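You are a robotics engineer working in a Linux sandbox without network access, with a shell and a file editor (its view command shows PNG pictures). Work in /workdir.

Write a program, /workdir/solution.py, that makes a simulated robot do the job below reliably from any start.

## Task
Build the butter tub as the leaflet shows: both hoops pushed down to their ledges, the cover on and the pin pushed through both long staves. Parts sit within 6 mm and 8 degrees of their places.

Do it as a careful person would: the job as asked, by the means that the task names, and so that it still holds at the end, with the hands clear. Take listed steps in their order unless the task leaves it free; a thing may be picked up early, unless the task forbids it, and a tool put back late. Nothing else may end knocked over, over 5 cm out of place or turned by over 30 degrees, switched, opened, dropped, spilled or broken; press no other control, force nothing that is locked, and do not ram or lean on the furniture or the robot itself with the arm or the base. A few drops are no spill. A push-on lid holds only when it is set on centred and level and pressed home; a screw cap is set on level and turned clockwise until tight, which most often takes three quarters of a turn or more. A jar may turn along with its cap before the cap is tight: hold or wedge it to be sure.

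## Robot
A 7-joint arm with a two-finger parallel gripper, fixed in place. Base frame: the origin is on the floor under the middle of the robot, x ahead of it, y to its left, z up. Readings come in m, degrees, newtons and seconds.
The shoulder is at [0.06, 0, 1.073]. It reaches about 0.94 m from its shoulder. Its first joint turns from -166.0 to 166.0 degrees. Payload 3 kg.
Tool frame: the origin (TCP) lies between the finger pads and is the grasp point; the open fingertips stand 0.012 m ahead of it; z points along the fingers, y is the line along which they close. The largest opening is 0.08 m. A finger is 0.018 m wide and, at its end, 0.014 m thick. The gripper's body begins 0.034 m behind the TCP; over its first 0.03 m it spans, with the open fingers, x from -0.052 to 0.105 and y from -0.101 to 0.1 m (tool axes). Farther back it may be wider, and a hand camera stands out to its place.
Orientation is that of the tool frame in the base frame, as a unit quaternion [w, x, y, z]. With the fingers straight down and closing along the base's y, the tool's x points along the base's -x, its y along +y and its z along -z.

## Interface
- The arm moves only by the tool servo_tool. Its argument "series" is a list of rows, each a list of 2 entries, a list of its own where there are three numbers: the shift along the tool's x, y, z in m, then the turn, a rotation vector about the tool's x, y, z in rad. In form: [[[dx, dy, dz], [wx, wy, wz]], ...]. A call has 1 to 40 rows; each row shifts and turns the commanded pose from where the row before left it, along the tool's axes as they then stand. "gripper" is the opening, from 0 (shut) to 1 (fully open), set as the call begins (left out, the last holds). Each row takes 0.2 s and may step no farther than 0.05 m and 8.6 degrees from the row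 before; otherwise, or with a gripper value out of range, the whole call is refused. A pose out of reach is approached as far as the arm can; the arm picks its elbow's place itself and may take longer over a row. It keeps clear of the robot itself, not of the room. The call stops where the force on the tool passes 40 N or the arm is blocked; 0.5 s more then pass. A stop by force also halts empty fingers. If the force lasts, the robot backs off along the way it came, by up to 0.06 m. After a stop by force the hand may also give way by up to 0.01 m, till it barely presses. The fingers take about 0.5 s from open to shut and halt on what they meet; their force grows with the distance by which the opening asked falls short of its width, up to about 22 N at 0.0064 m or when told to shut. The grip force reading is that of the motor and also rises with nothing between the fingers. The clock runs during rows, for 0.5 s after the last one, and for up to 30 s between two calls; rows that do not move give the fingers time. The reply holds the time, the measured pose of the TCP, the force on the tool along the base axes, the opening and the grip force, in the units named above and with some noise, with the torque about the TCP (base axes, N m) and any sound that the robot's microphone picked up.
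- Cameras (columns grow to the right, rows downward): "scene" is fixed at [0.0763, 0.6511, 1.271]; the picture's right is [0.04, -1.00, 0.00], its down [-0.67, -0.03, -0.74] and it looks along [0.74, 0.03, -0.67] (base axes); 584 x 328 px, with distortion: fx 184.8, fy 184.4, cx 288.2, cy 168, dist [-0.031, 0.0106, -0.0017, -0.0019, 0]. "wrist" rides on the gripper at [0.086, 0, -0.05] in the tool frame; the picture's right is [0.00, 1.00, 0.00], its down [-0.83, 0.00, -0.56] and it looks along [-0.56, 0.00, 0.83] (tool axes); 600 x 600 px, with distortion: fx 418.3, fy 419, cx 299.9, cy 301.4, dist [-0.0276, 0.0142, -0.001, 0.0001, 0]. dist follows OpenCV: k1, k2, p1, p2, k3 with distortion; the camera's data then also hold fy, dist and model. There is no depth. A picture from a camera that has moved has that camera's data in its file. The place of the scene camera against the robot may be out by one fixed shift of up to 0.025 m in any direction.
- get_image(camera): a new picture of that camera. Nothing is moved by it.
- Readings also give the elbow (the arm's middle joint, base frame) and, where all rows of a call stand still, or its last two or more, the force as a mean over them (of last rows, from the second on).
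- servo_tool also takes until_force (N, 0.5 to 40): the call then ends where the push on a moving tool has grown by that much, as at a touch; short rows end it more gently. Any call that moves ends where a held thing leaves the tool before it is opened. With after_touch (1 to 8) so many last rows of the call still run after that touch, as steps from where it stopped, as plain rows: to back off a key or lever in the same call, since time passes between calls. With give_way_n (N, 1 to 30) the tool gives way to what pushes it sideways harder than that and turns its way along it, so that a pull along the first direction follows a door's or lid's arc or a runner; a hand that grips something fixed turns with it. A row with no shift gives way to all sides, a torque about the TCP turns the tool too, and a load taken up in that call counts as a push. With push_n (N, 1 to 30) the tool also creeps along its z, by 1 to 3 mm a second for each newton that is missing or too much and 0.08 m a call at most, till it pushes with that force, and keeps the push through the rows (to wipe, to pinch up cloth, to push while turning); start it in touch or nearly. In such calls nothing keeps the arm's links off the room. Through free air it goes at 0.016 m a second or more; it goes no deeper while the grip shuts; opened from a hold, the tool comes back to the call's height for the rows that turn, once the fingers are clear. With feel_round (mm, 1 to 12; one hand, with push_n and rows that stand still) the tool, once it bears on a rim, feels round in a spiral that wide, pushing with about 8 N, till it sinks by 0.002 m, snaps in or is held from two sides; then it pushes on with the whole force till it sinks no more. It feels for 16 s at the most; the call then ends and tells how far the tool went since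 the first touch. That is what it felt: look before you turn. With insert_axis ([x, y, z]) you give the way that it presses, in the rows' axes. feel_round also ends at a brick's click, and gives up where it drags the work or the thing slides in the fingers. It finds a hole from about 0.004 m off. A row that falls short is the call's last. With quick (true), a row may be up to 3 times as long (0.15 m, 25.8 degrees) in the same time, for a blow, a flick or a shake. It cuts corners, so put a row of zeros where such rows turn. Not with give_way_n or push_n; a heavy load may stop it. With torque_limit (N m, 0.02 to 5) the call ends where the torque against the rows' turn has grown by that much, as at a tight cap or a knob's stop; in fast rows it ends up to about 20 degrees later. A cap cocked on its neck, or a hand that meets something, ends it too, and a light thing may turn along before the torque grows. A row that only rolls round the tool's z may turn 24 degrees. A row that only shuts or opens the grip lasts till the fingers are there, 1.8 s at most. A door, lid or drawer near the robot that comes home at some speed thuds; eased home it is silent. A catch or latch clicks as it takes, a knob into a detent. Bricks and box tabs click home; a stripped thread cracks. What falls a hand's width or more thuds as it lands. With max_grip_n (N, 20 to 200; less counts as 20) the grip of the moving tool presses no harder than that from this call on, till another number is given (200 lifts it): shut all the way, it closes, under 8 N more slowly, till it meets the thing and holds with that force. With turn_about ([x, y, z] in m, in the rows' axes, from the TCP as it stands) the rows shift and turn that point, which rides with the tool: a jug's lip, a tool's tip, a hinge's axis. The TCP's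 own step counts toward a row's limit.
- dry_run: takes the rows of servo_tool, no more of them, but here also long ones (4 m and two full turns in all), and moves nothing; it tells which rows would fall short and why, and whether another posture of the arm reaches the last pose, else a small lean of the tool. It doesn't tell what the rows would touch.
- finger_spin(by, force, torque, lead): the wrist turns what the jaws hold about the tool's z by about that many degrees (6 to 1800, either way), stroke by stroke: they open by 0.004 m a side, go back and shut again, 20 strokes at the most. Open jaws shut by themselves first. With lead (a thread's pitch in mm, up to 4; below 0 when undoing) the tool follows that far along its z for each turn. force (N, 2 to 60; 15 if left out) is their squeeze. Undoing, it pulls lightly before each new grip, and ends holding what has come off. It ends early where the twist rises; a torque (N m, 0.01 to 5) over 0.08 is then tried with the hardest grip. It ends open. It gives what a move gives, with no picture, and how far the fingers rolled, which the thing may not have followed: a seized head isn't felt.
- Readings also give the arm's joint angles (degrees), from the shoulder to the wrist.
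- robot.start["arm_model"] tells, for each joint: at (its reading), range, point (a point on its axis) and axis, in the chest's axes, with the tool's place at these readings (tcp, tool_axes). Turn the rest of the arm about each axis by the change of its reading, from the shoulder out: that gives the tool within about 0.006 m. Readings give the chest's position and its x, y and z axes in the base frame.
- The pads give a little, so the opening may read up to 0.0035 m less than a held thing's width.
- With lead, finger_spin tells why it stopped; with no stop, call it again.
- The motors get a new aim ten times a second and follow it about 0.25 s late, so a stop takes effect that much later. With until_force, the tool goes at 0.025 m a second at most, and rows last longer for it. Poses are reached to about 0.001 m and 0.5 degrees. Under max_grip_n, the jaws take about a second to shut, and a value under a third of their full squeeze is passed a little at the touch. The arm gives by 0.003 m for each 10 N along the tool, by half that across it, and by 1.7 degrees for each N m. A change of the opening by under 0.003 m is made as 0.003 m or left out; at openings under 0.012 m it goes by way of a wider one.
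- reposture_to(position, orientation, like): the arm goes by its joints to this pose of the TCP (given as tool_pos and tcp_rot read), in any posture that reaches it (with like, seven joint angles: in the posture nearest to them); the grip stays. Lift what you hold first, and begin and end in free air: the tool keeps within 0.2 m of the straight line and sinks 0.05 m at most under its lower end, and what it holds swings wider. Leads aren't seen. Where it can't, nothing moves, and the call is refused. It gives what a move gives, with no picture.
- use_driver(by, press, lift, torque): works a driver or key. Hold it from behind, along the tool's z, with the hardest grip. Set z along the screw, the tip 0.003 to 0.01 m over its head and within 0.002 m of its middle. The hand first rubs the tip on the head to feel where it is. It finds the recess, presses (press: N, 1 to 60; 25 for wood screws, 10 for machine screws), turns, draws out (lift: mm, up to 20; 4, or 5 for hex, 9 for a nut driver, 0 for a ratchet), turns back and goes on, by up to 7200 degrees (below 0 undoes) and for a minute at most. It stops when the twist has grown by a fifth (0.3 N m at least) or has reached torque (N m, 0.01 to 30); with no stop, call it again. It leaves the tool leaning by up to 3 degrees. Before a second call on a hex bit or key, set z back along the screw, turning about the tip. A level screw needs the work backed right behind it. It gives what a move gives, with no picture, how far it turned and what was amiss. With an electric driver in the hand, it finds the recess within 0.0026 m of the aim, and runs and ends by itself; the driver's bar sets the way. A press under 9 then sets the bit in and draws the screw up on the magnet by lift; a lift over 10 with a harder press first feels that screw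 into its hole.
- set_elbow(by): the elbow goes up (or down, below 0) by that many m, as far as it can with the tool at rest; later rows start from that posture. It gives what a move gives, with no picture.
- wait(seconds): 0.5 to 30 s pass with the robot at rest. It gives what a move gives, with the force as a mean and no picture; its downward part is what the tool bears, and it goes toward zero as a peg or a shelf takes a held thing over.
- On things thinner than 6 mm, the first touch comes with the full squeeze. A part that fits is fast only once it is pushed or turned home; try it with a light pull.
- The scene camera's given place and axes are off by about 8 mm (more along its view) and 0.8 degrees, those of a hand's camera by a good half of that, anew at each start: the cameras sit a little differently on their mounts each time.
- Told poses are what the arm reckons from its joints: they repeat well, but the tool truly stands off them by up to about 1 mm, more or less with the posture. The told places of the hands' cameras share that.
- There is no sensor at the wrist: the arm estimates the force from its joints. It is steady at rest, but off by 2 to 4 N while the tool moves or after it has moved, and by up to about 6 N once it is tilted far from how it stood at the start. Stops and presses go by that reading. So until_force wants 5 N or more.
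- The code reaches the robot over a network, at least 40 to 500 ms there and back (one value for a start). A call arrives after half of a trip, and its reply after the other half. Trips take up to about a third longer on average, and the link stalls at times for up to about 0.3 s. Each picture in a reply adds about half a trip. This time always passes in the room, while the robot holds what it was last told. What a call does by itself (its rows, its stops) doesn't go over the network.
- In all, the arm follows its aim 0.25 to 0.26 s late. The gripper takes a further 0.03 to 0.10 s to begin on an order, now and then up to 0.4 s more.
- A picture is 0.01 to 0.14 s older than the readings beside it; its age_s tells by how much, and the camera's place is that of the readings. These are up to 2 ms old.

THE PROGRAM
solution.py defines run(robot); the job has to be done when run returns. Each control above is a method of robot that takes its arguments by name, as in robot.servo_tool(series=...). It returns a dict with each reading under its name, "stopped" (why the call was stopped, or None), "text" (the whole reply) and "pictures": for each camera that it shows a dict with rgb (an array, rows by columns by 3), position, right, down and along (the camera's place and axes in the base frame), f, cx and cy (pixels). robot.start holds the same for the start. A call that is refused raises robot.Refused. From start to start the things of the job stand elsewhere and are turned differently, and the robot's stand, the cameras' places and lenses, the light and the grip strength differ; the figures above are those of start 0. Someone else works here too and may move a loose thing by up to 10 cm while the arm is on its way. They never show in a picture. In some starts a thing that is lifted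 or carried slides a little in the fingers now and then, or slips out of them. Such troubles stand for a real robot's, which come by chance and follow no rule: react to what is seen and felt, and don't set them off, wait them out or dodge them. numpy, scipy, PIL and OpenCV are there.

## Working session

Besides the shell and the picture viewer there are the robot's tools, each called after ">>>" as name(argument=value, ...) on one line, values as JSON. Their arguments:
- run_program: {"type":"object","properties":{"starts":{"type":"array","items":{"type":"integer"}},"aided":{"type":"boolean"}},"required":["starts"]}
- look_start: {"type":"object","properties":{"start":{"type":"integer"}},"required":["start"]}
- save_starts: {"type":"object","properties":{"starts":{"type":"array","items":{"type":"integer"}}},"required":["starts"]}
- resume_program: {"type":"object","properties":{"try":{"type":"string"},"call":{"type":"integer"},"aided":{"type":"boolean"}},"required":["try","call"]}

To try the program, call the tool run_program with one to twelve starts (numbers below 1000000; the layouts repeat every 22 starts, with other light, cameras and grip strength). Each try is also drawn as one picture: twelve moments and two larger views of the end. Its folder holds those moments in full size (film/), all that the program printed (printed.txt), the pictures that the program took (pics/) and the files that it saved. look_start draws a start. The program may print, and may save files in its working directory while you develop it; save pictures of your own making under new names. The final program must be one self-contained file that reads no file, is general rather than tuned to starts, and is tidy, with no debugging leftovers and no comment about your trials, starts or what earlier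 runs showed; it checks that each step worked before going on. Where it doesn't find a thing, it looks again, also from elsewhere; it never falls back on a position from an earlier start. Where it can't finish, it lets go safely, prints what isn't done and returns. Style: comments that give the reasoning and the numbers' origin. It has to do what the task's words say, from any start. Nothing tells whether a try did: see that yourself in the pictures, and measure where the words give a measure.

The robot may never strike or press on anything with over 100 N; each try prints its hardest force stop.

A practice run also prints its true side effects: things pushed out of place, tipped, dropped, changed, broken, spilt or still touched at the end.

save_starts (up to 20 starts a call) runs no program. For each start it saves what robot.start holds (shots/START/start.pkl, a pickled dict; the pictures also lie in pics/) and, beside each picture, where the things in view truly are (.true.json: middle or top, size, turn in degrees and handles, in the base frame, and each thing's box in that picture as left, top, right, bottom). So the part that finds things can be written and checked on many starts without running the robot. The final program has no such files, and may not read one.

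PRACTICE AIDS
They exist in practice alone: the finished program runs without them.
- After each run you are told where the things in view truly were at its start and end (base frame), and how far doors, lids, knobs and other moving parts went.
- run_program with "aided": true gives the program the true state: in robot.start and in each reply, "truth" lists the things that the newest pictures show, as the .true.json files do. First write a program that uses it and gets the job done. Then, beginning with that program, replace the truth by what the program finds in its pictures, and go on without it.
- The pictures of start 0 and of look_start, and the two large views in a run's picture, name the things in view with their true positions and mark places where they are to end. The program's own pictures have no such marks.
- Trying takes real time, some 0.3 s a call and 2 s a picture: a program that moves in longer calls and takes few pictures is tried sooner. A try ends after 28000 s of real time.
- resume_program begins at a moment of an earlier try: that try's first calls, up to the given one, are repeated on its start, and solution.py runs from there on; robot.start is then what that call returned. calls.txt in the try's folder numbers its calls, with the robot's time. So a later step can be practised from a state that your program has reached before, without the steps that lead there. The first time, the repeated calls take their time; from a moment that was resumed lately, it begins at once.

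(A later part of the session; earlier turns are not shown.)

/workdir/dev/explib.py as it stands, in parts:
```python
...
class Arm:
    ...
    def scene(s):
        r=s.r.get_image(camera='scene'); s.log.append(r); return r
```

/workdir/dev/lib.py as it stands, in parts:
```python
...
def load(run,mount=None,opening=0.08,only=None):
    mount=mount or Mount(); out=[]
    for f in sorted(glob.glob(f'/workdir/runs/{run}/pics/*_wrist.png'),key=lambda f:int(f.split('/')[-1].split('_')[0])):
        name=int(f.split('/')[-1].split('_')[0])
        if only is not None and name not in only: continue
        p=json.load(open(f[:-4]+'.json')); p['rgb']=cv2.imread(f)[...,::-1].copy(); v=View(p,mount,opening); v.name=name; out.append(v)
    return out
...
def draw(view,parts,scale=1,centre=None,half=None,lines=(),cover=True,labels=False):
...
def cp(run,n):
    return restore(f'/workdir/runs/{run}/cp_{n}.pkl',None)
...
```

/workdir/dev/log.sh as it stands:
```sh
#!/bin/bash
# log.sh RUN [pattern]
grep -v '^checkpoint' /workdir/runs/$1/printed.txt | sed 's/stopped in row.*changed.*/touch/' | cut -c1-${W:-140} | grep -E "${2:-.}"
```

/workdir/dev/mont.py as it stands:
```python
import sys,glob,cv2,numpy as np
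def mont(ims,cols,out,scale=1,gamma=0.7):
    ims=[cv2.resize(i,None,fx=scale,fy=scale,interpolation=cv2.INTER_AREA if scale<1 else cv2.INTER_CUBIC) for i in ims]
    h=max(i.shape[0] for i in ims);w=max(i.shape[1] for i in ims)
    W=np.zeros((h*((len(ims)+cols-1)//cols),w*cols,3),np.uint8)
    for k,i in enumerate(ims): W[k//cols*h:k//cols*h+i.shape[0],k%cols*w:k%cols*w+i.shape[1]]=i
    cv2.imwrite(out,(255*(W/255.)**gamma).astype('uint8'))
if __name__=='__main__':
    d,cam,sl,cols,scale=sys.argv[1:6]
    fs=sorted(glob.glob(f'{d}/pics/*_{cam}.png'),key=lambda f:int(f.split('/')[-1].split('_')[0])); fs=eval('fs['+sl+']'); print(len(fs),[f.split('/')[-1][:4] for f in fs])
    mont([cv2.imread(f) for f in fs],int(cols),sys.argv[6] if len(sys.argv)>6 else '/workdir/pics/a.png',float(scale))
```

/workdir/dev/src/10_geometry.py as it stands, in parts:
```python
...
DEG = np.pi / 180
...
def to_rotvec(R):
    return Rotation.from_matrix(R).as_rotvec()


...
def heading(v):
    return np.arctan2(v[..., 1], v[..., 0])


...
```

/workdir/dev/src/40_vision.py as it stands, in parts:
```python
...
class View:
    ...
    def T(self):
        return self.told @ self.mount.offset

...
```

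```bash
cd /workdir/dev; W=190 ./log.sh 029_start0 'MOVE|Trouble|BUG|SEARCH|STOP|STRAI' | head -90
```

```text
[90 t121 c36] SEARCH 25 missing {} strays 0
[90 t121 c37] MOVE short stave (-110,-23,63) up [ 0. -0.  1.] -> None (-375,-135,62) c1.4
[119 t195 c39] MOVE short stave (6,-164,16) up [ 0.81 -0.58  0.01] -> slide (57,-185,7) cinf
[139 t226 c41] MOVE short stave (1,-160,7) up [ 1.   -0.02  0.  ] -> None (-375,5,62) c3.0
[150 t246 c41] Trouble: the short stave is caught on something
[150 t246 c42] MOVE long stave (-391,90,4) up [-0.99 -0.11 -0.07] -> 5 (-64,-0,95) c2.1
[198 t348 c43] Trouble: the long stave does not go in
[223 t386 c44] Trouble: the long stave does not go in
[241 t415 c46] MOVE long stave (190,-150,7) up [-1.   -0.   -0.05] -> 5 (-44,-37,95) c1.0
[279 t480 c48] MOVE long stave (-534,39,-4) up [ 1.    0.02 -0.  ] -> None (-375,5,90) c2.5
[325 t555 c50] Trouble: the long stave does not go in
[349 t593 c51] Trouble: the long stave does not go in
[367 t623 c53] MOVE long stave (190,-150,7) up [ 1.   -0.01 -0.  ] -> None (-320,-135,90) c2.1
[415 t698 c54] Trouble: the long stave does not go in
[440 t735 c54] Trouble: the long stave does not go in
[457 t764 c55] MOVE long stave (190,-175,7) up [1. 0. 0.] -> None (-320,-135,90) c2.3
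[501 t834 c57] Trouble: the long stave does not go in
[528 t875 c57] Trouble: the long stave does not go in
[545 t904 c58] MOVE long stave (190,-176,7) up [ 1.  0. -0.] -> None (-320,-135,90) c2.4
[590 t975 c60] Trouble: the long stave does not go in
[615 t1014 c61] Trouble: the long stave does not go in
[632 t1042 c62] MOVE long stave (190,-175,7) up [ 1. -0.  0.] -> None (-320,-135,90) c2.3
[677 t1112 c63] Trouble: the long stave does not go in
[703 t1152 c64] Trouble: the long stave does not go in
[720 t1181 c65] MOVE long stave (190,-174,8) up [ 1.  0. -0.] -> None (-375,5,90) c2.0
[767 t1255 c67] Trouble: the long stave does not go in
[791 t1293 c69] Trouble: the long stave does not go in
[809 t1323 c70] MOVE long stave (191,-149,7) up [ 1. -0.  0.] -> None (-375,5,90) c2.1
[856 t1398 c72] Trouble: the long stave does not go in
[881 t1436 c72] Trouble: the long stave does not go in
[899 t1466 c74] MOVE long stave (191,-150,7) up [ 1.  0. -0.] -> None (-375,5,90) c2.3
[946 t1540 c75] Trouble: the long stave does not go in
[970 t1578 c77] Trouble: the long stave does not go in
[988 t1608 c78] MOVE long stave (190,-150,7) up [ 1. -0.  0.] -> None (-375,5,90) c2.3
[1034 t1681 c80] Trouble: the long stave does not go in
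[1058 t1719 c82] Trouble: the long stave does not go in
[1076 t1749 c83] MOVE long stave (191,-150,7) up [1. 0. 0.] -> None (-375,5,90) c2.3
[1122 t1823 c85] Trouble: the long stave does not go in
[1146 t1860 c87] Trouble: the long stave does not go in
[1164 t1891 c88] MOVE long stave (190,-150,7) up [ 1. -0. -0.] -> None (-375,5,90) c2.2
[1210 t1963 c90] Trouble: the long stave does not go in
[1235 t2002 c91] Trouble: the long stave does not go in
[1253 t2032 c92] MOVE long stave (190,-150,7) up [ 1.  0. -0.] -> None (-375,5,90) c2.2
[1300 t2107 c94] Trouble: the long stave does not go in
[1325 t2145 c96] Trouble: the long stave does not go in
[1343 t2175 c97] MOVE long stave (190,-150,8) up [1. 0. 0.] -> None (-375,5,90) c2.1
[1389 t2248 c99] Trouble: the long stave does not go in
[1414 t2287 c100] Trouble: the long stave does not go in
[1432 t2317 c101] MOVE long stave (190,-150,7) up [ 1.  0. -0.] -> None (-375,5,90) c2.2
[1478 t2392 c103] Trouble: the long stave does not go in
[1502 t2430 c106] Trouble: the long stave does not go in
[1520 t2461 c107] MOVE long stave (189,-150,8) up [ 1.  0. -0.] -> None (-375,5,90) c2.0
[1566 t2536 c109] Trouble: the long stave does not go in
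[1591 t2575 c110] Trouble: the long stave does not go in
[1609 t2605 c111] MOVE long stave (190,-150,8) up [1. 0. 0.] -> None (-375,5,90) c2.1
[1656 t2679 c114] Trouble: the long stave does not go in
[1680 t2716 c115] Trouble: the long stave does not go in
[1698 t2746 c116] MOVE long stave (190,-150,7) up [1. 0. 0.] -> None (-375,5,90) c2.2
[1744 t2819 c118] Trouble: the long stave does not go in
[1768 t2857 c120] Trouble: the long stave does not go in
[1786 t2889 c121] MOVE long stave (190,-150,7) up [ 1. -0.  0.] -> None (-375,5,90) c2.2
[1832 t2962 c123] Trouble: the long stave does not go in
[1856 t3000 c125] Trouble: the long stave does not go in
[1874 t3030 c126] MOVE long stave (190,-150,7) up [ 1. -0.  0.] -> None (-375,5,90) c2.3
[1921 t3104 c128] Trouble: the long stave does not go in
[1946 t3143 c129] Trouble: the long stave does not go in
[1964 t3173 c131] MOVE long stave (191,-150,7) up [ 1. -0.  0.] -> None (-375,5,90) c2.2
[2010 t3249 c133] Trouble: the long stave does not go in
[2034 t3287 c134] Trouble: the long stave does not go in
[2052 t3317 c136] MOVE long stave (189,-150,7) up [ 1. -0. -0.] -> None (-375,5,90) c2.2
[2099 t3391 c138] Trouble: the long stave does not go in
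[2123 t3430 c140] Trouble: the long stave does not go in
[2141 t3460 c142] MOVE long stave (190,-150,7) up [1. 0. 0.] -> None (-375,5,90) c2.3
[2188 t3535 c144] Trouble: the long stave does not go in
[2212 t3574 c146] Trouble: the long stave does not go in
[2230 t3604 c147] MOVE long stave (190,-150,8) up [1. 0. 0.] -> None (-375,5,90) c2.0
[2276 t3677 c149] Trouble: the long stave does not go in
[2300 t3715 c151] Trouble: the long stave does not go in
[2318 t3745 c152] MOVE long stave (190,-150,8) up [ 1.  0. -0.] -> None (-375,5,90) c2.0
[2365 t3819 c154] Trouble: the long stave does not go in
[2390 t3857 c154] Trouble: the long stave does not go in
[2408 t3887 c156] MOVE long stave (191,-149,7) up [ 1. -0. -0.] -> None (-375,5,90) c2.2
[2454 t3961 c158] Trouble: the long stave does not go in
[2478 t3999 c160] Trouble: the long stave does not go in
[2496 t4029 c161] MOVE long stave (189,-150,7) up [ 1. -0. -0.] -> None (-375,5,90) c2.1
[2542 t4102 c163] Trouble: the long stave does not go in
[2567 t4142 c166] Trouble: the long stave does not go in
```

View /workdir/runs/029_start0/film.png

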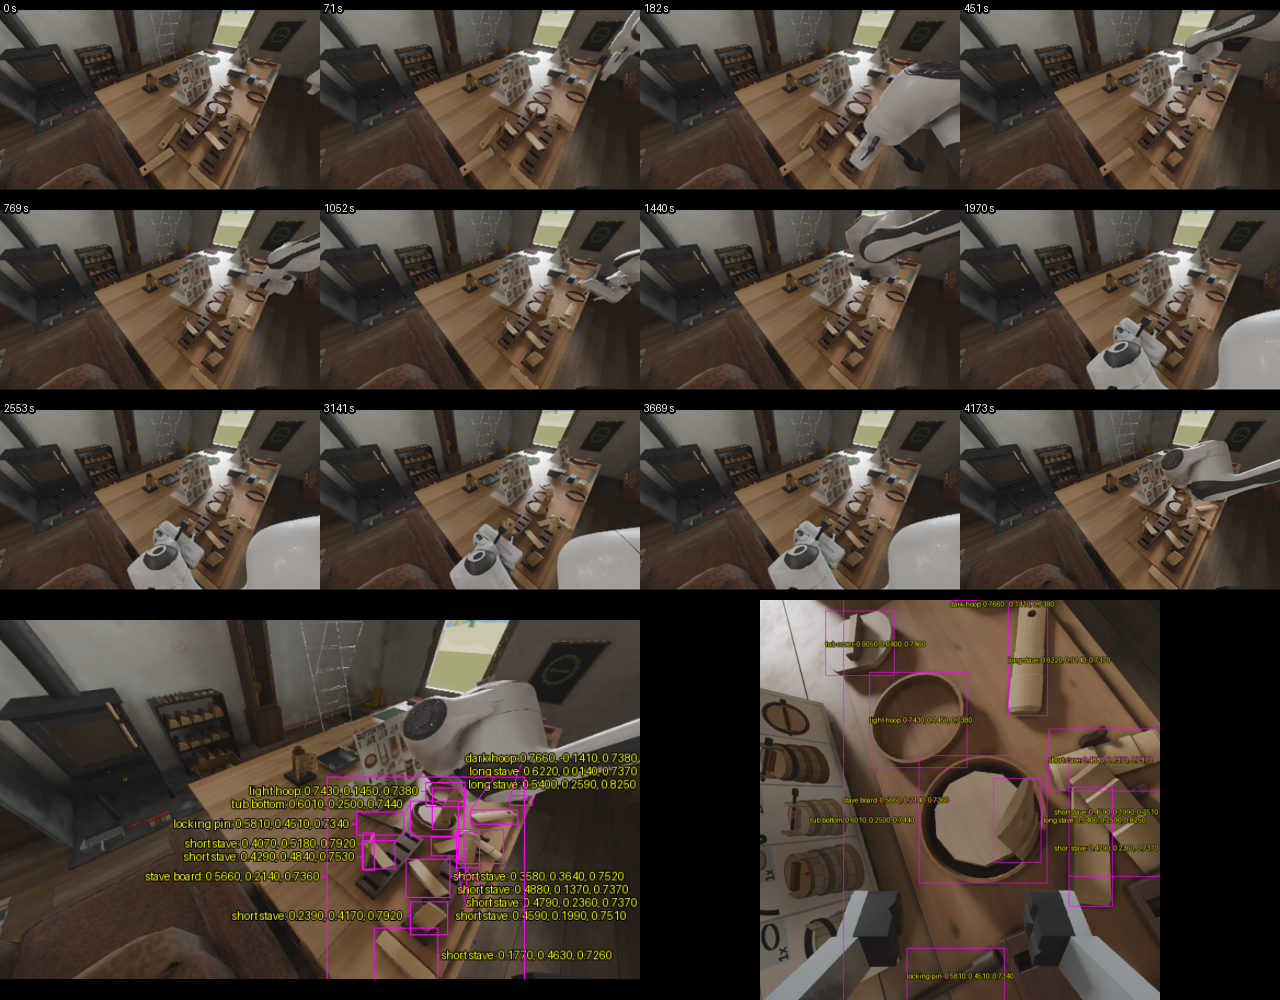

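```bash
cd /workdir/dev; W=170 ./log.sh 029_start0 | head -95
```

```text
[90 t121 c36] SEARCH 25 missing {} strays 0
[90 t121 c37] MOVE short stave (-110,-23,63) up [ 0. -0.  1.] -> None (-375,-135,62) c1.4
   update short stave True s0.63 2 [ 0.4  0.4 -0.5] [ 0.  -0.5  0.3]
  take w11 at [ 6.  0. 96.] way [ 0.  0. -1.] down -1.00 
   glance [-0.   0.1 -0.1]
   held s0.51   [108 t178 c38] in hand gap 10.4 True [-2.  -0.9  2.3] [1.2 0.5 0.6]
   held s0.69   [113 t184 c38] in hand gap 10.4 True [ 0.6  1.3 -3.2] [-1.5  0.  -1.8]
   held s0.67   [116 t186 c38] in hand gap 10.4 True [ 0.  -0.2 -0.1] [-0.1  0.1  0.1]
   feel short 3.4 F [-1.2  0.2  2.3] touch
[119 t195 c39] MOVE short stave (6,-164,16) up [ 0.81 -0.58  0.01] -> slide (57,-185,7) cinf
   update short stave True s0.59 2 [-0.2  0.3 -0.6] [-0.1 -0.1 -0.4]
   glance [ 0.1 -0.  -0.4]
   update short stave True s0.76 2 [ 2.2 19.5 -0.8] [  7.4  -2.4 -33.8]
[139 t226 c41] MOVE short stave (1,-160,7) up [ 1.   -0.02  0.  ] -> None (-375,5,62) c3.0
   update short stave True s0.78 2 [-0.3 -0.1  0.1] [-0.1  0.2 -0.3]
  take w38 at [ 15.  -0. 110.] way [-0.98  0.02 -0.17] down -0.99 shallow
   glance [ 0.1 -0.   0.2]
   feel short 1.1 F [-3.8  0.7  0.2] touch
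   feel short 5.2 F [-8.1  6.2 -4.9] None
   feel short 1.6 F [-1.2  0.1 -2.5] None
[150 t246 c41] Trouble: the short stave is caught on something
[150 t246 c42] MOVE long stave (-391,90,4) up [-0.99 -0.11 -0.07] -> 5 (-64,-0,95) c2.1
   update long stave True s0.59 2 [-1.3  1.8 -7.5] [-0.3  0.3  1.9]
  take w38 at [ -6.  -1. 115.] way [ 0.86  0.06 -0.5 ] down -0.83 shallow
   glance [-0.  -0.1  0.2]
   held s0.57   [172 t278 c43] in hand gap 37.0 True [ 1.   1.2 -1.1] [ 0.2 -0.5 -1.2]
   held s0.78   [176 t285 c43] in hand gap 37.0 True [-0.8 -0.6  0.7] [0.  0.1 0.3]
   tub True s0.75 [0. 0. 0.] [0. 0. 0.]
   feel short 26.9 F [2.9 1.4 3. ] touch
  [178 t295 c43] ENTER FAILED
   held s0.78   [180 t296 c43] in hand gap 37.0 True [ 0.2  0.1 -0.6] [ 0.  -0.  -0.1]
   tub True s0.75 [0. 0. 0.] [0. 0. 0.]
   feel short 26.2 F [2.7 3.1 0.6] touch
  [182 t306 c43] ENTER FAILED
   held s0.78   [184 t307 c43] in hand gap 37.0 True [0.1 0.1 0.2] [-0.  -0.1 -0.1]
   tub True s0.75 [0. 0. 0.] [0. 0. 0.]
   feel short 26.6 F [1.6 2.2 2.4] touch
  [186 t316 c43] ENTER FAILED
   held s0.78   [188 t317 c43] in hand gap 37.0 True [-0.3  0.4 -0.1] [0.1 0.1 0.1]
   tub True s0.75 [0. 0. 0.] [0. 0. 0.]
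   feel short 26.5 F [3.2 1.9 3.6] touch
  [190 t327 c43] ENTER FAILED
   held s0.79   [192 t328 c43] in hand gap 37.0 True [ 0.2 -0.4  0.2] [-0.   0.  -0.2]
   tub True s0.75 [0. 0. 0.] [0. 0. 0.]
   feel short 26.6 F [1.3 1.5 0.2] touch
  [194 t337 c43] ENTER FAILED
   held s0.80   [196 t339 c43] in hand gap 37.0 True [-0.2  0.5 -0.2] [ 0. -0.  0.]
   tub True s0.75 [0. 0. 0.] [0. 0. 0.]
   feel short 26.4 F [ 1.2 -0.2  2.2] touch
  [198 t348 c43] ENTER FAILED
[198 t348 c43] Trouble: the long stave does not go in
   held s0.79   [201 t350 c43] in hand gap 37.0 True [-0.1 -0.6 -0. ] [-0.1  0.2 -0.1]
   feel short 25.5 F [1.9 2.8 0.8] touch
  [203 t356 c43] ENTER FAILED
   held s0.81   [205 t357 c43] in hand gap 37.0 True [-0.3  0.4  0.1] [0.1 0.2 0.1]
   feel short 25.7 F [2.4 1.5 2.4] touch
  [207 t362 c43] ENTER FAILED
   held s0.80   [209 t363 c43] in hand gap 37.0 True [-0.2  0.1 -0.2] [ 0.  -0.  -0.2]
   feel short 25.6 F [0.7 2.7 2.3] touch
  [211 t368 c43] ENTER FAILED
   held s0.80   [213 t369 c43] in hand gap 37.0 True [-0.3 -0.1  0.3] [-0.   0.2  0.1]
   feel short 25.5 F [0.5 1.2 1.7] touch
  [215 t374 c43] ENTER FAILED
   held s0.82   [217 t375 c44] in hand gap 37.0 True [-0.2  0.1 -0.1] [-0.   0.1 -0.1]
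   feel short 25.5 F [1.  1.4 2.4] touch
  [219 t380 c44] ENTER FAILED
   held s0.81   [221 t381 c44] in hand gap 37.0 True [-0.2 -0.1  0. ] [0.  0.1 0.1]
   feel short 25.8 F [0.9 0.3 4.1] touch
  [223 t386 c44] ENTER FAILED
[223 t386 c44] Trouble: the long stave does not go in
   held s0.70   [229 t396 c44] in hand gap 37.0 True [-0.5  1.2 -0.3] [0.1 0.2 0.1]
   feel short 6.4 F [-2.5  0.4  1.6] touch
   tub True s0.62 [7.9 0.9 0. ] [-0.   0.  36.4]
   tub True s0.62 [-0.  0.  0.] [-0. -0. -0.]
  TUB doubt [] 
[241 t415 c46] MOVE long stave (190,-150,7) up [-1.   -0.   -0.05] -> 5 (-44,-37,95) c1.0
   update long stave True s0.77 2 [1.1 0.1 0.8] [-0.   0.3 -3.2]
  take w38 at [ -6.  -1. 114.] way [ 0.86  0.05 -0.5 ] down -0.84 shallow
   glance [0.1 0.1 0. ]
   held s0.56   [258 t442 c47] in hand gap 37.2 True [ 1.5  0.5 -1.8] [-0.1 -1.9  0.6]
   held s0.67   [263 t452 c47] in hand gap 37.2 True [-1.7 -1.   1.7] [-0.5  1.6 -0.2]
   held s0.67   [266 t454 c47] in hand gap 37.2 True [-0.1 -0.2  0.2] [0.  0.1 0.1]
   tub True s0.62 [0. 0. 0.] [0. 0. 0.]
   feel short 3.9 F [3.4 0.3 0.1] touch
   feel short 1.7 F [ 0.7  0.4 -0.2] None
   tub True s0.49 [ 0.1 -0.5  0. ] [-0.   0.  -0.2]
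   tub True s0.63 [-0. -0.  0.] [-0.  0. -0.]
  TUB doubt [] 5:0.78(-1.2,0.3)
[279 t480 c48] MOVE long stave (-534,39,-4) up [ 1.    0.02 -0.  ] -> None (-375,5,90) c2.5
   update long stave True s0.67 2 [ 0.  -0.  -0.5] [-0.   0.1  0.6]
  take w40 at [16.  0. 85.] way [-1.  0. -0.] down -1.00 shallow
   glance [ 0.2  0.2 -0.3]
   held s0.71   [298 t509 c48] in hand gap 38.8 True [1.2 0.2 0.6] [-0.1  0.1  0.8]
   held s0.64   [303 t518 c49] in hand gap 38.8 True [-0.1  0.4 -0.2] [ 0.2 -0.2 -0.1]
   feel short 26.2 F [ 4.2 -1.2  3. ] touch
```

```bash
cd /workdir/dev; W=170 ./log.sh 029_start1 'MOVE|Trouble|BUG|SEARCH|STOP|STRAI|ENTER' | head -42; echo; W=170 ./log.sh 029_start2 'MOVE|Trouble|BUG|SEARCH|STOP|STRAI|ENTER' | head -60; echo;  W=170 ./log.sh 029_start3 'MOVE|Trouble|BUG|SEARCH|STOP|STRAI|ENTER' | head -60
```

```text
[84 t114 c44] SEARCH 25 missing {'short stave': 1} strays 7
[84 t114 c45] MOVE short stave (-156,-64,6) up [-0.99  0.09 -0.07] -> slide (-139,-81,6) cinf
[105 t177 c47] MOVE long stave (-331,100,5) up [-0.99  0.16 -0.04] -> None (165,-125,5) c4.3
[133 t229 c49] MOVE long stave (165,-125,5) up [-1.    0.   -0.05] -> 0 (64,0,95) c1.5
[154 t262 c50] Trouble: no clear way for the arm
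[156 t264 c50] Trouble: no clear way for the arm
[171 t291 c51] MOVE pin (67,-167,7) up [-0.94  0.34  0.04] -> None (-235,-200,8) c3.9
[197 t339 c53] MOVE long stave (215,-75,6) up [-1.   -0.   -0.05] -> 5 (-64,-1,95) c1.3
[234 t406 c55] MOVE long stave (-452,2,-5) up [-1.    0.07 -0.05] -> slide (-487,-12,-5) cinf
[255 t441 c56] MOVE long stave (-485,-11,-5) up [-1.   -0.08 -0.05] -> None (-155,-135,90) c3.2
[275 t480 c57] MOVE long stave (-155,-135,90) up [-0. -0.  1.] -> 0 (64,-1,95) c0.2
[311 t544 c59] MOVE short stave (-328,-145,64) up [0.16 0.18 0.97] -> 1 (52,38,67) c1.5
[347 t608 c61] MOVE short stave (-322,-89,54) up [ 0.58 -0.    0.81] -> 4 (-52,39,67) c1.6
[375 t647 c65] SEARCH 7 missing {} strays 2
[375 t647 c65] Trouble: the short stave was not where it had been seen
[375 t647 c66] MOVE short stave (-182,74,63) up [0. 0. 1.] -> 4 (-52,39,67) c1.5
[408 t708 c68] MOVE short stave (-416,-101,22) up [ 0.92 -0.36  0.17] -> None (-155,-135,63) c2.2
[452 t782 c70] Trouble: the short stave was not to be seen in the fingers
[452 t782 c71] MOVE short stave (-343,-89,24) up [ 0.95 -0.19  0.25] -> None (-265,-135,63) c3.4
[477 t828 c72] MOVE short stave (-265,-135,63) up [0. 0. 1.] -> 2 (19,60,68) c0.5
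[511 t885 c74] MOVE short stave (-272,-75,22) up [ 0.96 -0.01  0.27] -> None (-265,5,63) c1.9
[539 t925 c77] SEARCH 7 missing {} strays 2
[539 t925 c77] Trouble: the short stave was not where it had been seen
[539 t925 c78] MOVE short stave (-242,81,6) up [-0.99  0.09 -0.07] -> None (-155,-135,63) c3.1
[564 t971 c78] MOVE short stave (-155,-135,63) up [ 0. -0.  1.] -> 3 (-19,61,68) c0.4
[598 t1029 c80] MOVE short stave (-421,-98,16) up [0.99 0.   0.16] -> 6 (-52,-39,67) c4.4
[607 t1043 c80] Trouble: reposture_to was refused: it found no way there; nothing moved
[607 t1043 c80] MOVE short stave (-421,-98,16) up [ 0.99 -0.    0.16] -> 6 (-52,-39,67) c4.2
[609 t1048 c81] Trouble: the arm did not get there: None
[609 t1048 c81] MOVE short stave (-421,-98,16) up [ 0.99 -0.    0.16] -> 6 (-52,-39,67) c4.2
[610 t1050 c81] Trouble: reposture_to was refused: it found no way there; nothing moved
[610 t1050 c81] MOVE short stave (-421,-98,16) up [ 0.99 -0.    0.16] -> 6 (-52,-39,67) c4.2
[611 t1053 c81] Trouble: reposture_to was refused: it found no way there; nothing moved
[611 t1053 c82] MOVE short stave (-421,-98,16) up [ 0.99 -0.    0.16] -> 6 (-52,-39,67) c4.2
[612 t1056 c82] Trouble: reposture_to was refused: it found no way there; nothing moved
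[612 t1056 c82] MOVE short stave (-421,-98,16) up [ 0.99 -0.    0.16] -> 6 (-52,-39,67) c4.2
[613 t1059 c82] Trouble: reposture_to was refused: it found no way there; nothing moved
[613 t1059 c82] MOVE short stave (-421,-98,16) up [ 0.99 -0.    0.16] -> 6 (-52,-39,67) c4.2
[614 t1062 c82] Trouble: reposture_to was refused: it found no way there; nothing moved
[614 t1062 c83] MOVE short stave (-421,-98,16) up [ 0.99 -0.    0.16] -> 6 (-52,-39,67) c4.2
[615 t1065 c83] Trouble: reposture_to was refused: it found no way there; nothing moved
[615 t1065 c83] MOVE short stave (-421,-98,16) up [ 0.99 -0.    0.16] -> 6 (-52,-39,67) c4.2

[90 t123 c51] SEARCH 25 missing {'long stave': 2, 'short stave': 4} strays 7
[155 t236 c65] SEARCH 21 missing {'long stave': 2, 'short stave': 4} strays 5
[155 t236 c65] Trouble: no long stave can be taken
[218 t326 c81] SEARCH 20 missing {'long stave': 1, 'short stave': 4} strays 3
[218 t326 c81] Trouble: no long stave can be taken
[218 t326 c82] MOVE long stave (-402,-56,6) up [-0.99 -0.08 -0.06] -> 5 (-66,1,96) c1.2
  [219 t344 c82] STOP reposture_to [ 0.4  0.5 -1.9] the force on the tool passed its limit at 43 N (the readings are from after the stop); the commanded pose is now the m
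  [247 t396 c83] ENTER FAILED
[330 t505 c100] SEARCH 22 missing {'short stave': 3} strays 0
[330 t505 c100] Trouble: no long stave can be taken
[330 t505 c100] MOVE long stave (-389,27,92) up [ 0.18 -0.26  0.95] -> 0 (62,2,96) c0.2
[360 t572 c102] MOVE short stave (-409,2,64) up [0.   0.01 1.  ] -> 1 (50,42,69) c1.5
[395 t639 c105] MOVE short stave (-169,-95,26) up [ 0.94 -0.    0.33] -> None (-265,-135,63) c1.8
[421 t684 c105] MOVE short stave (-266,-135,63) up [ 0. -0.  1.] -> 4 (-52,41,69) c1.5
[453 t734 c108] MOVE short stave (-162,-47,25) up [0.94 0.34 0.07] -> None (-265,-135,63) c2.4
[484 t781 c112] SEARCH 7 missing {'short stave': 2} strays 0
[484 t781 c112] Trouble: the short stave was not where it had been seen
[484 t781 c113] MOVE short stave (-234,-88,21) up [-0.96 -0.18  0.22] -> None (-265,-135,62) c2.3
[509 t825 c113] MOVE short stave (-266,-135,64) up [-0. -0.  1.] -> 2 (19,62,69) c0.5
[519 t838 c114] Trouble: the short stave seems to have moved
[519 t838 c114] MOVE short stave (-265,-135,63) up [0.01 0.02 1.  ] -> 2 (19,62,69) c0.5
[547 t874 c118] SEARCH 7 missing {'short stave': 2} strays 1
[547 t874 c118] Trouble: the short stave was not where it had been seen
[547 t874 c118] MOVE short stave (-265,-136,63) up [0.01 0.   1.  ] -> 2 (19,62,69) c0.5
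[557 t892 c119] Trouble: the short stave seems to have moved
[557 t892 c119] MOVE short stave (-264,-137,63) up [0.02 0.   1.  ] -> 2 (19,62,69) c0.5
[585 t931 c124] SEARCH 7 missing {'short stave': 1} strays 0
[585 t931 c124] Trouble: the short stave was not where it had been seen
[585 t931 c125] MOVE short stave (-265,-135,64) up [0.   0.01 1.  ] -> 2 (19,62,69) c0.5
[595 t951 c125] Trouble: the short stave seems to have moved
[595 t951 c125] MOVE short stave (-265,-136,63) up [0.   0.02 1.  ] -> 2 (19,62,69) c0.5
[624 t991 c129] SEARCH 7 missing {'short stave': 1} strays 0
[624 t991 c129] Trouble: the short stave was not where it had been seen
[624 t991 c129] MOVE short stave (-266,-135,63) up [0.   0.01 1.  ] -> 2 (19,62,69) c0.5
[634 t1010 c129] Trouble: the short stave seems to have moved
[634 t1010 c129] MOVE short stave (-269,-136,65) up [-0.    0.01  1.  ] -> 2 (19,62,69) c0.5
[662 t1048 c134] SEARCH 7 missing {'short stave': 1} strays 1
[662 t1048 c134] Trouble: the short stave was not where it had been seen
[662 t1048 c134] MOVE short stave (-265,-136,62) up [ 0.01 -0.    1.  ] -> 2 (19,62,69) c0.5
[696 t1110 c137] MOVE short stave (-361,102,4) up [-0.99 -0.07 -0.12] -> None (215,-175,6) c3.8
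[708 t1132 c138] Trouble: the short stave seems to have moved
[708 t1132 c140] MOVE short stave (-365,101,5) up [-0.99 -0.05 -0.13] -> None (215,-175,6) c3.5
[735 t1184 c142] MOVE short stave (215,-174,6) up [-1.   -0.   -0.08] -> None (-265,-135,62) c2.7
[741 t1191 c142] Trouble: seen closely, the short stave cannot be taken as planned
[741 t1191 c145] MOVE short stave (216,-177,6) up [-0.99 -0.1  -0.08] -> None (215,-175,6) c4.3
[745 t1200 c145] Trouble: the short stave seems to have moved
[745 t1200 c147] MOVE short stave (216,-177,6) up [-0.99 -0.1  -0.08] -> None (215,-175,6) c4.3
[768 t1239 c149] MOVE short stave (215,-174,7) up [-1.   -0.   -0.09] -> None (-265,-135,62) c2.8
[774 t1246 c149] Trouble: seen closely, the short stave cannot be taken as planned
[774 t1246 c151] MOVE short stave (215,-177,6) up [-0.99 -0.1  -0.08] -> None (190,-175,6) c4.7
[778 t1254 c152] Trouble: the short stave seems to have moved
[778 t1254 c154] MOVE short stave (215,-177,6) up [-0.99 -0.1  -0.08] -> None (190,-175,6) c4.7
[801 t1295 c156] MOVE short stave (189,-175,7) up [-1.    0.   -0.09] -> None (-320,5,62) c2.3
[827 t1342 c157] MOVE short stave (-321,4,63) up [0.   0.01 1.  ] -> 3 (-20,62,69) c0.4
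[885 t1429 c162] SEARCH 7 missing {'short stave': 1} strays 1
  STRAIGHTEN 3 [ 1.7 -0.6 -0.5] [-0.  -4.7 -0.1]
[892 t1448 c164] MOVE short stave (-440,-136,-1) up [-0.9   0.42 -0.07] -> None (215,-175,6) c4.5
[899 t1459 c164] Trouble: seen closely, the short stave cannot be taken as planned
[899 t1459 c168] MOVE short stave (-202,74,7) up [-0.99  0.11 -0.04] -> slide (-198,86,6) cinf
[913 t1484 c168] Trouble: the short stave seems to have moved

[90 t103 c36] SEARCH 27 missing {} strays 1
[90 t103 c37] MOVE short stave (-112,-10,63) up [-0. -0.  1.] -> None (-375,5,63) c1.5
[116 t171 c39] MOVE short stave (-144,89,6) up [-0.99 -0.09 -0.07] -> slide (-113,163,-4) cinf
[138 t208 c40] MOVE long stave (-377,-131,26) up [-1.   -0.04 -0.02] -> 5 (-64,0,95) c0.8
[174 t264 c42] MOVE long stave (-497,-174,-2) up [-0.97  0.22 -0.06] -> None (-155,-135,90) c2.2
[199 t302 c43] MOVE long stave (-155,-136,90) up [-0. -0.  1.] -> 0 (64,-1,95) c0.2
[241 t366 c44] MOVE short stave (-208,93,62) up [ 0. -0.  1.] -> 1 (52,38,67) c1.5
[273 t410 c45] MOVE short stave (-375,5,62) up [ 0. -0.  1.] -> 4 (-51,40,67) c1.5
[311 t466 c48] MOVE short stave (-300,-90,25) up [ 0.95 -0.15  0.28] -> None (-155,-135,63) c1.9
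[337 t508 c49] MOVE short stave (-154,-134,63) up [0. 0. 1.] -> 2 (20,60,67) c0.5
[373 t559 c51] MOVE short stave (-240,-96,24) up [-0.96  0.02  0.3 ] -> None (-375,-135,63) c1.7
[397 t597 c51] MOVE short stave (-375,-135,62) up [-0.  0.  1.] -> 3 (-18,61,67) c0.4
[435 t651 c54] MOVE short stave (128,-126,6) up [-0.99 -0.08 -0.07] -> None (-375,-135,63) c2.9
[462 t690 c55] MOVE short stave (-375,-135,63) up [-0. -0.  1.] -> 6 (-53,-37,67) c1.9
[499 t743 c56] MOVE short stave (-346,101,6) up [-0.99  0.07 -0.1 ] -> None (-375,-135,63) c2.9
[524 t785 c57] MOVE short stave (-375,-135,63) up [ 0. -0.  1.] -> 9 (51,-39,67) c1.5
[558 t834 c59] MOVE short stave (-446,2,-0) up [-0.95  0.31 -0.07] -> None (-375,-135,63) c2.8
[586 t877 c59] MOVE short stave (-374,-135,62) up [-0.01  0.    1.  ] -> 7 (-20,-60,67) c0.5
[618 t922 c61] MOVE short stave (-117,157,-2) up [-0.97  0.22 -0.08] -> None (-375,-135,63) c3.4
[644 t964 c61] MOVE short stave (-375,-135,63) up [-0. -0.  1.] -> 8 (18,-60,67) c0.5
[678 t1014 c63] MOVE light hoop (175,25,8) up [0. 0. 1.] -> light hoop (0,0,132) c0.3
[754 t1142 c67] MOVE dark hoop (338,-137,9) up [-0.  0.  1.] -> dark hoop (-0,0,132) c0.2
[827 t1261 c70] MOVE cover (405,72,15) up [-0. -0.  1.] -> None (190,-150,16) c3.7
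[833 t1268 c70] Trouble: seen closely, the cover cannot be taken as planned
[833 t1268 c70] MOVE cover (405,72,15) up [ 0. -0.  1.] -> slide (388,55,16) cinf
[848 t1287 c71] MOVE cover (390,61,15) up [-0. -0.  1.] -> None (190,-150,16) c2.9
[868 t1321 c72] MOVE cover (190,-150,16) up [-0.  0.  1.] -> cover (-0,0,138) c0.1
[918 t1388 c76] MOVE pin (-14,-160,17) up [-0.98  0.2  -0.  ] -> pin (4,1,163) c0.2
```

```bash
cd /workdir/dev; cat lib.py; cat v.py; sed -n 600,616p ../runs/029_start1/calls.txt | cut -c1-420
```

```text
import glob,json,os,sys,time,pickle
os.environ.setdefault('OMP_NUM_THREADS','1'); os.environ.setdefault('OPENBLAS_NUM_THREADS','1')
for _f in sorted(glob.glob('/workdir/dev/src/*.py')):
    exec(compile(open(_f).read(),_f,'exec'))
from mont import mont
np.set_printoptions(precision=4,suppress=True,linewidth=170)
SCANS=['007_start0','007_start7']+['008_start%d'%s for s in (111,112,113,114,115,119,120,121,123,128)]
def load(run,mount=None,opening=0.08,only=None):
    mount=mount or Mount(); out=[]
    for f in sorted(glob.glob(f'/workdir/runs/{run}/pics/*_wrist.png'),key=lambda f:int(f.split('/')[-1].split('_')[0])):
        name=int(f.split('/')[-1].split('_')[0])
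        if only is not None and name not in only: continue
        p=json.load(open(f[:-4]+'.json')); p['rgb']=cv2.imread(f)[...,::-1].copy(); v=View(p,mount,opening); v.name=name; out.append(v)
    return out
def truth(run): return json.load(open(f'/workdir/runs/{run}/truth.json'))
COLS=[(0,255,255),(255,255,0),(255,0,255),(0,255,0),(0,0,255),(255,128,0),(0,128,255),(255,255,255),(128,255,128),(255,128,128)]
def draw(view,parts,scale=1,centre=None,half=None,lines=(),cover=True,labels=False):
    if centre is None: o=np.zeros(2); size=view.size
    else: o=view.pixels(np.asarray(centre,float))-half; size=np.array([2*half,2*half])
    M=np.array([[scale,0,-o[0]*scale],[0,scale,-o[1]*scale]],float)
    im=cv2.warpAffine(view.rgb[...,::-1].copy(),M,tuple(int(x) for x in size*scale),flags=cv2.INTER_CUBIC)
    def seg(a,b,c):
        a,b=[np.clip((view.pixels(x)-o)*scale*16,-1e6,1e6).astype(int) for x in (a,b)]
        for p,q in zip(a,b): cv2.line(im,tuple(p.tolist()),tuple(q.tolist()),c,1,cv2.LINE_AA,4)
    for k,p in enumerate(parts):
        i=seen(p,view,boxes_of([q for q in parts if q is not p and q.shape not in (BOARD,BOTTOM)]) if cover else NO_BOXES); s=p.shape
        d=s.along[i]*s.length[i,None]*0.3
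        seg(apply(p.T,s.points[i]-d),apply(p.T,s.points[i]+d),COLS[k%10])
        if labels:
            u=(view.pixels(p.middle)-o)*scale
            if np.abs(u).max()<1e4: cv2.putText(im,str(k),(int(u[0]),int(u[1])),0,0.5,COLS[k%10],2)
    if len(lines): seg(lines[:,0],lines[:,1],(0,0,255))
    return im
def scan(r):
    off,tubT,bT,k=pickle.load(open(f'/workdir/runs/{r}/cal.pkl','rb')); m=Mount(); m.offset=off
    return load(r,m)[k:],Part(BOTTOM,tubT),Part(BOARD,bT)
def tcentre(p): return apply(p.T,(0.007,0,p.shape.height/2))
def compare(staves,T,verbose=True):
    T=[x for x in T if x['name'].endswith('stave')]; used=set(); out=[]
    for k,p in enumerate(staves):
        d=[norm(tcentre(p)-x['centre']) for x in T]; j=int(np.argmin(d)); x=T[j]
        tilt=np.degrees(np.arccos(p.T[2,2])); yaw=heading(p.T[:3,0])/DEG
        ok=d[j]<0.004 and x['name']==p.shape.name and abs(tilt-x['tilt'])<2.5
        if ok: used.add(j)
        out.append(f"{k}:{'ok' if ok else 'BAD'} {p.shape.name[0]} s{p.score:.2f} l{getattr(p,'lead',0):.2f} d{d[j]*1e3:.1f} t{tilt:.0f}/{x['tilt']}"+(f" g{p.gain:.0f} b{p.face[0]:.2f} c{p.face[1][0]:.0f},{p.face[1][1]/p.face[1][0]:.2f},{p.face[1][2]/p.face[1][0]:.2f}" if hasattr(p,'face') else ''))
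    if verbose: print('  ',' | '.join(out if verbose==2 else [o for o,p in zip(out,staves) if 'BAD' in o or p.score<0.62]))
    miss=[x for j,x in enumerate(T) if j not in used]
    print('   missed',[(x['name'][0],x['centre'],x['tilt']) for x in miss])
SH={s.name:s for s in (SHORT,LONG,LIGHT_HOOP,DARK_HOOP,COVER,PIN,BOTTOM,BOARD)}
def ref(r): return [Part(SH[n],T) for n,T in pickle.load(open(f'/workdir/runs/{r}/ref.pkl','rb'))]
def residuals(items,key):
    """items: (part, view, cover). key(point mm, along)->group; prints the shift of each group in the part's frame"""
    G={}
    for p,v,cov in items:
        f=matches(p,v,cov,3)
        if not f: continue
        i,P,n,off,cl,_=f; g=pull(v,P,n)@p.T[:3,:3]
        for k,gg,o,c in zip(i,g,off,cl):
            kk=key(p.shape.points[k]*1e3,p.shape.along[k])
            if kk is not None: G.setdefault(kk,[]).append(np.r_[gg,o,c])
    for k in sorted(G):
        A=np.array(G[k]); st,H=robust_step(A[:,:3]*1e-3,A[:,3],A[:,4],np.ones(3)*1,0.7)
        print(k,len(A),'clear %.2f'%A[:,4].mean(),st.round(2),'res %.2f'%np.median(np.abs(A[:,:3]*1e-3@st-A[:,3])[A[:,4]>0.5]) if (A[:,4]>0.5).any() else '')
def planim(b,lines=(),boxes=NO_BOXES,title='',k=430):
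    im=np.full((int(.85*k),int(1.4*k),3),255,np.uint8); Bi=inv(b.T)
    px=lambda P:(np.c_[(P[:,0]+.7)*k,(0.55-P[:,1])*k]).astype(np.int32)
    col=lambda z:tuple(int(c) for c in cv2.applyColorMap(np.uint8([[np.clip(z/0.27*255+15,0,255)]]),cv2.COLORMAP_JET)[0,0])
    for tips in sorted(corners(boxes),key=lambda t:t[:,2].max()):
        X=apply(Bi,tips); cv2.polylines(im,[cv2.convexHull(px(X))],True,col(X[:,2].max()),1)
    for l in lines:
        X=apply(Bi,l); u=px(X); cv2.line(im,tuple(u[0].tolist()),tuple(u[1].tolist()),col(X[:,2].mean()),1,cv2.LINE_AA)
    u=px(apply(Bi,SHOULDER[None]))[0]; cv2.circle(im,tuple(u.tolist()),int(.79*k),(200,200,200))
    cv2.putText(im,title,(5,15),0,0.5,(0,0,0)); cv2.rectangle(im,(0,0),(im.shape[1]-1,im.shape[0]-1),(0,0,0)); return im
exec(compile(open('/workdir/dev/devkit.py').read(),'devkit','exec'))
def cp(run,n):
    return restore(f'/workdir/runs/{run}/cp_{n}.pkl',None)
def picmap(run):
    calls=[int(l.split()[0]) for l in open(f'/workdir/runs/{run}/calls.txt') if 'get_image' in l]
    names=sorted(int(f.split('/')[-1].split('_')[0]) for f in glob.glob(f'/workdir/runs/{run}/pics/*_wrist.png'))
    names=[n for n in names if n>0]
    return dict(zip(calls[::-1],names[::-1]))
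def pic(run,n,mount,opening=0.008):
    return load(run,mount,opening,only=[picmap(run)[n]])[0]
from lib import *
run=sys.argv[1]; m=picmap(run)
ims=[]
for c in sys.argv[2:]:
    im=cv2.imread(f'/workdir/runs/{run}/pics/{m[int(c)]:03d}_wrist.png'); cv2.putText(im,c,(5,25),0,0.8,(0,0,255),2); ims.append(im)
mont(ims,3,'/workdir/pics/a.png',1,0.75 if len(ims)>2 else 1)
600 1033.9 s servo_tool
601 1035.0 s servo_tool
602 1035.3 s get_image
603 1037.6 s servo_tool
604 1038.7 s servo_tool
605 1039.1 s get_image
606 1040.8 s servo_tool
607 1043.3 s reposture_to
608 1045.6 s servo_tool
609 1048.1 s servo_tool
610 1049.6 s servo_tool
611 1052.6 s servo_tool
612 1055.6 s servo_tool
613 1058.6 s servo_tool
614 1061.6 s servo_tool
615 1064.7 s servo_tool
616 1067.7 s servo_tool
```

View /workdir/runs/029_start2/film.png

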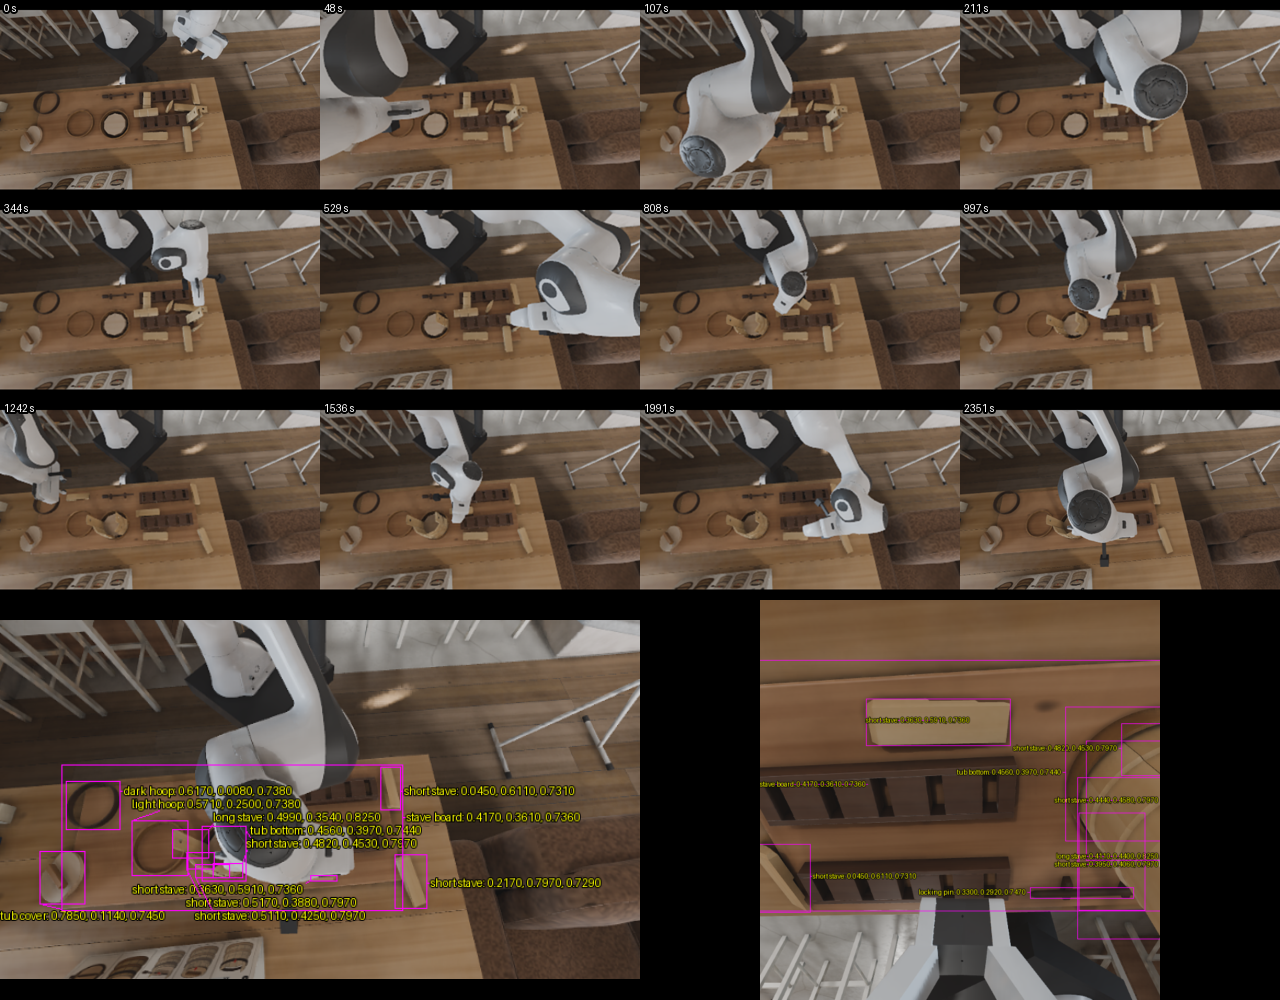

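```bash
cd /workdir/dev; cat > t4.py <<'E'
from lib import *
for r in ('029_start0','029_start1','029_start2','029_start3'):
    n=min(int(f.split('_')[-1][:-4]) for f in glob.glob(f'/workdir/runs/{r}/cp_*.pkl'))
    j=cp(r,n); s=j.scene; o=j.arm.mount.offset
    print(r,n,(o[:3,3]*1e3).round(1),(to_rotvec(o[:3,:3])/DEG).round(2),'tub',s.tub.T[:3,3],heading(s.tub.T[:3,0])/DEG,'board',s.board.T[:3,3],heading(s.board.T[:3,0])/DEG)
    p=json.load(open(f'/workdir/runs/{r}/pics/001_wrist.json')); print({k:p[k] for k in p if k in('f','fy','cx','cy','dist','model')})
r='029_start2'; j=cp(r,90); vs=load(r,j.arm.mount)
ims=[draw(v,[j.scene.tub,j.scene.board]+j.scene.loose) for v in (vs[3],vs[5],vs[10],vs[18],vs[22],vs[25])]
mont(ims,3,'/workdir/pics/a.png',1,0.85)
E
python t4.py; ls ../runs/029_start2 | grep -v cp_
```

```text
029_start0 90 [-0.9  0.5  3.1] [-0.26  0.12  0.04] tub [0.5935 0.2546 0.7301] -44.97019073343974 board [0.5939 0.2545 0.7299] -45.02386605887892
calls.txt
film
film.png
pics
printed.txt
solution.pyTraceback (most recent call last):
  File "/workdir/dev/t4.py", line 6, in <module>
    p=json.load(open(f'/workdir/runs/{r}/pics/001_wrist.json')); print({k:p[k] for k in p if k in('f','fy','cx','cy','dist','model')})
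                ~~~~^^^^^^^^^^^^^^^^^^^^^^^^^^^^^^^^^^^^^^^^^^
FileNotFoundError: [Errno 2] No such file or directory: '/workdir/runs/029_start0/pics/001_wrist.json'
```

View /workdir/pics/a.png

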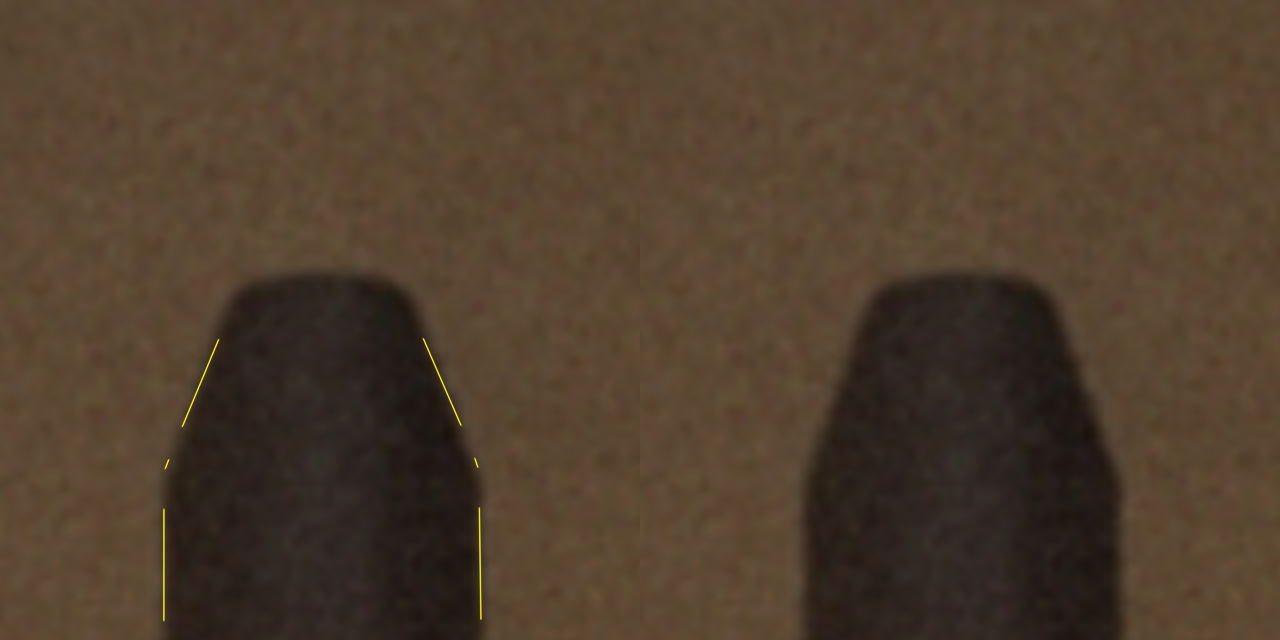

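```bash
cd /workdir/runs; for r in 029_start0 029_start1 029_start2 029_start3; do ls $r/pics | wc -l; ls $r/pics | head -4 | tr '\n' ' '; ls $r/pics | tail -2| tr '\n' ' '; grep -c get_image $r/calls.txt; done; df -h /workdir | tail -1; du -sh /workdir/runs
```

```text
1178
000_scene.json 000_scene.png 000_wrist.json 000_wrist.png 998_wrist.json 998_wrist.png 587
302
000_scene.json 000_scene.png 000_wrist.json 000_wrist.png 664_wrist.json 664_wrist.png 149
706
000_scene.json 000_scene.png 000_wrist.json 000_wrist.png 997_wrist.json 997_wrist.png 351
440
000_scene.json 000_scene.png 000_wrist.json 000_wrist.png 994_wrist.json 994_wrist.png 218
/dev/vda        252G  3.1G   79G   4% /
1.6G	/workdir/runs
```

```bash
cd /workdir/dev; sed -i 's/001_wrist/000_wrist/' t4.py; python t4.py
```

```text
029_start0 90 [-0.9  0.5  3.1] [-0.26  0.12  0.04] tub [0.5935 0.2546 0.7301] -44.97019073343974 board [0.5939 0.2545 0.7299] -45.02386605887892
{'f': 418.3, 'cx': 299.9, 'cy': 301.4, 'fy': 419.0, 'dist': [-0.0276, 0.0142, -0.001, 0.0001, 0], 'model': 'radial'}
029_start1 84 [3.7 4.3 4. ] [-0.06  0.29  0.36] tub [0.3466 0.4302 0.7296] -45.05956843362871 board [0.3466 0.4301 0.7296] -45.05884761794734
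{'f': 418.3, 'cx': 299.9, 'cy': 301.4, 'fy': 419.0, 'dist': [-0.0276, 0.0142, -0.001, 0.0001, 0], 'model': 'radial'}
029_start2 90 [0.3 0.7 4.5] [ 0.38 -0.22 -0.26] tub [0.4553 0.3946 0.7309] -45.25203656754555 board [0.4557 0.3946 0.7297] -45.2603454819781
{'f': 418.3, 'cx': 299.9, 'cy': 301.4, 'fy': 419.0, 'dist': [-0.0276, 0.0142, -0.001, 0.0001, 0], 'model': 'radial'}
029_start3 90 [-1.  -0.7 -1.2] [-0.24 -0.02 -0.46] tub [0.5934 0.326  0.7298] -44.92744445654935 board [0.5935 0.3259 0.7299] -44.95817352709999
{'f': 418.3, 'cx': 299.9, 'cy': 301.4, 'fy': 419.0, 'dist': [-0.0276, 0.0142, -0.001, 0.0001, 0], 'model': 'radial'}
```

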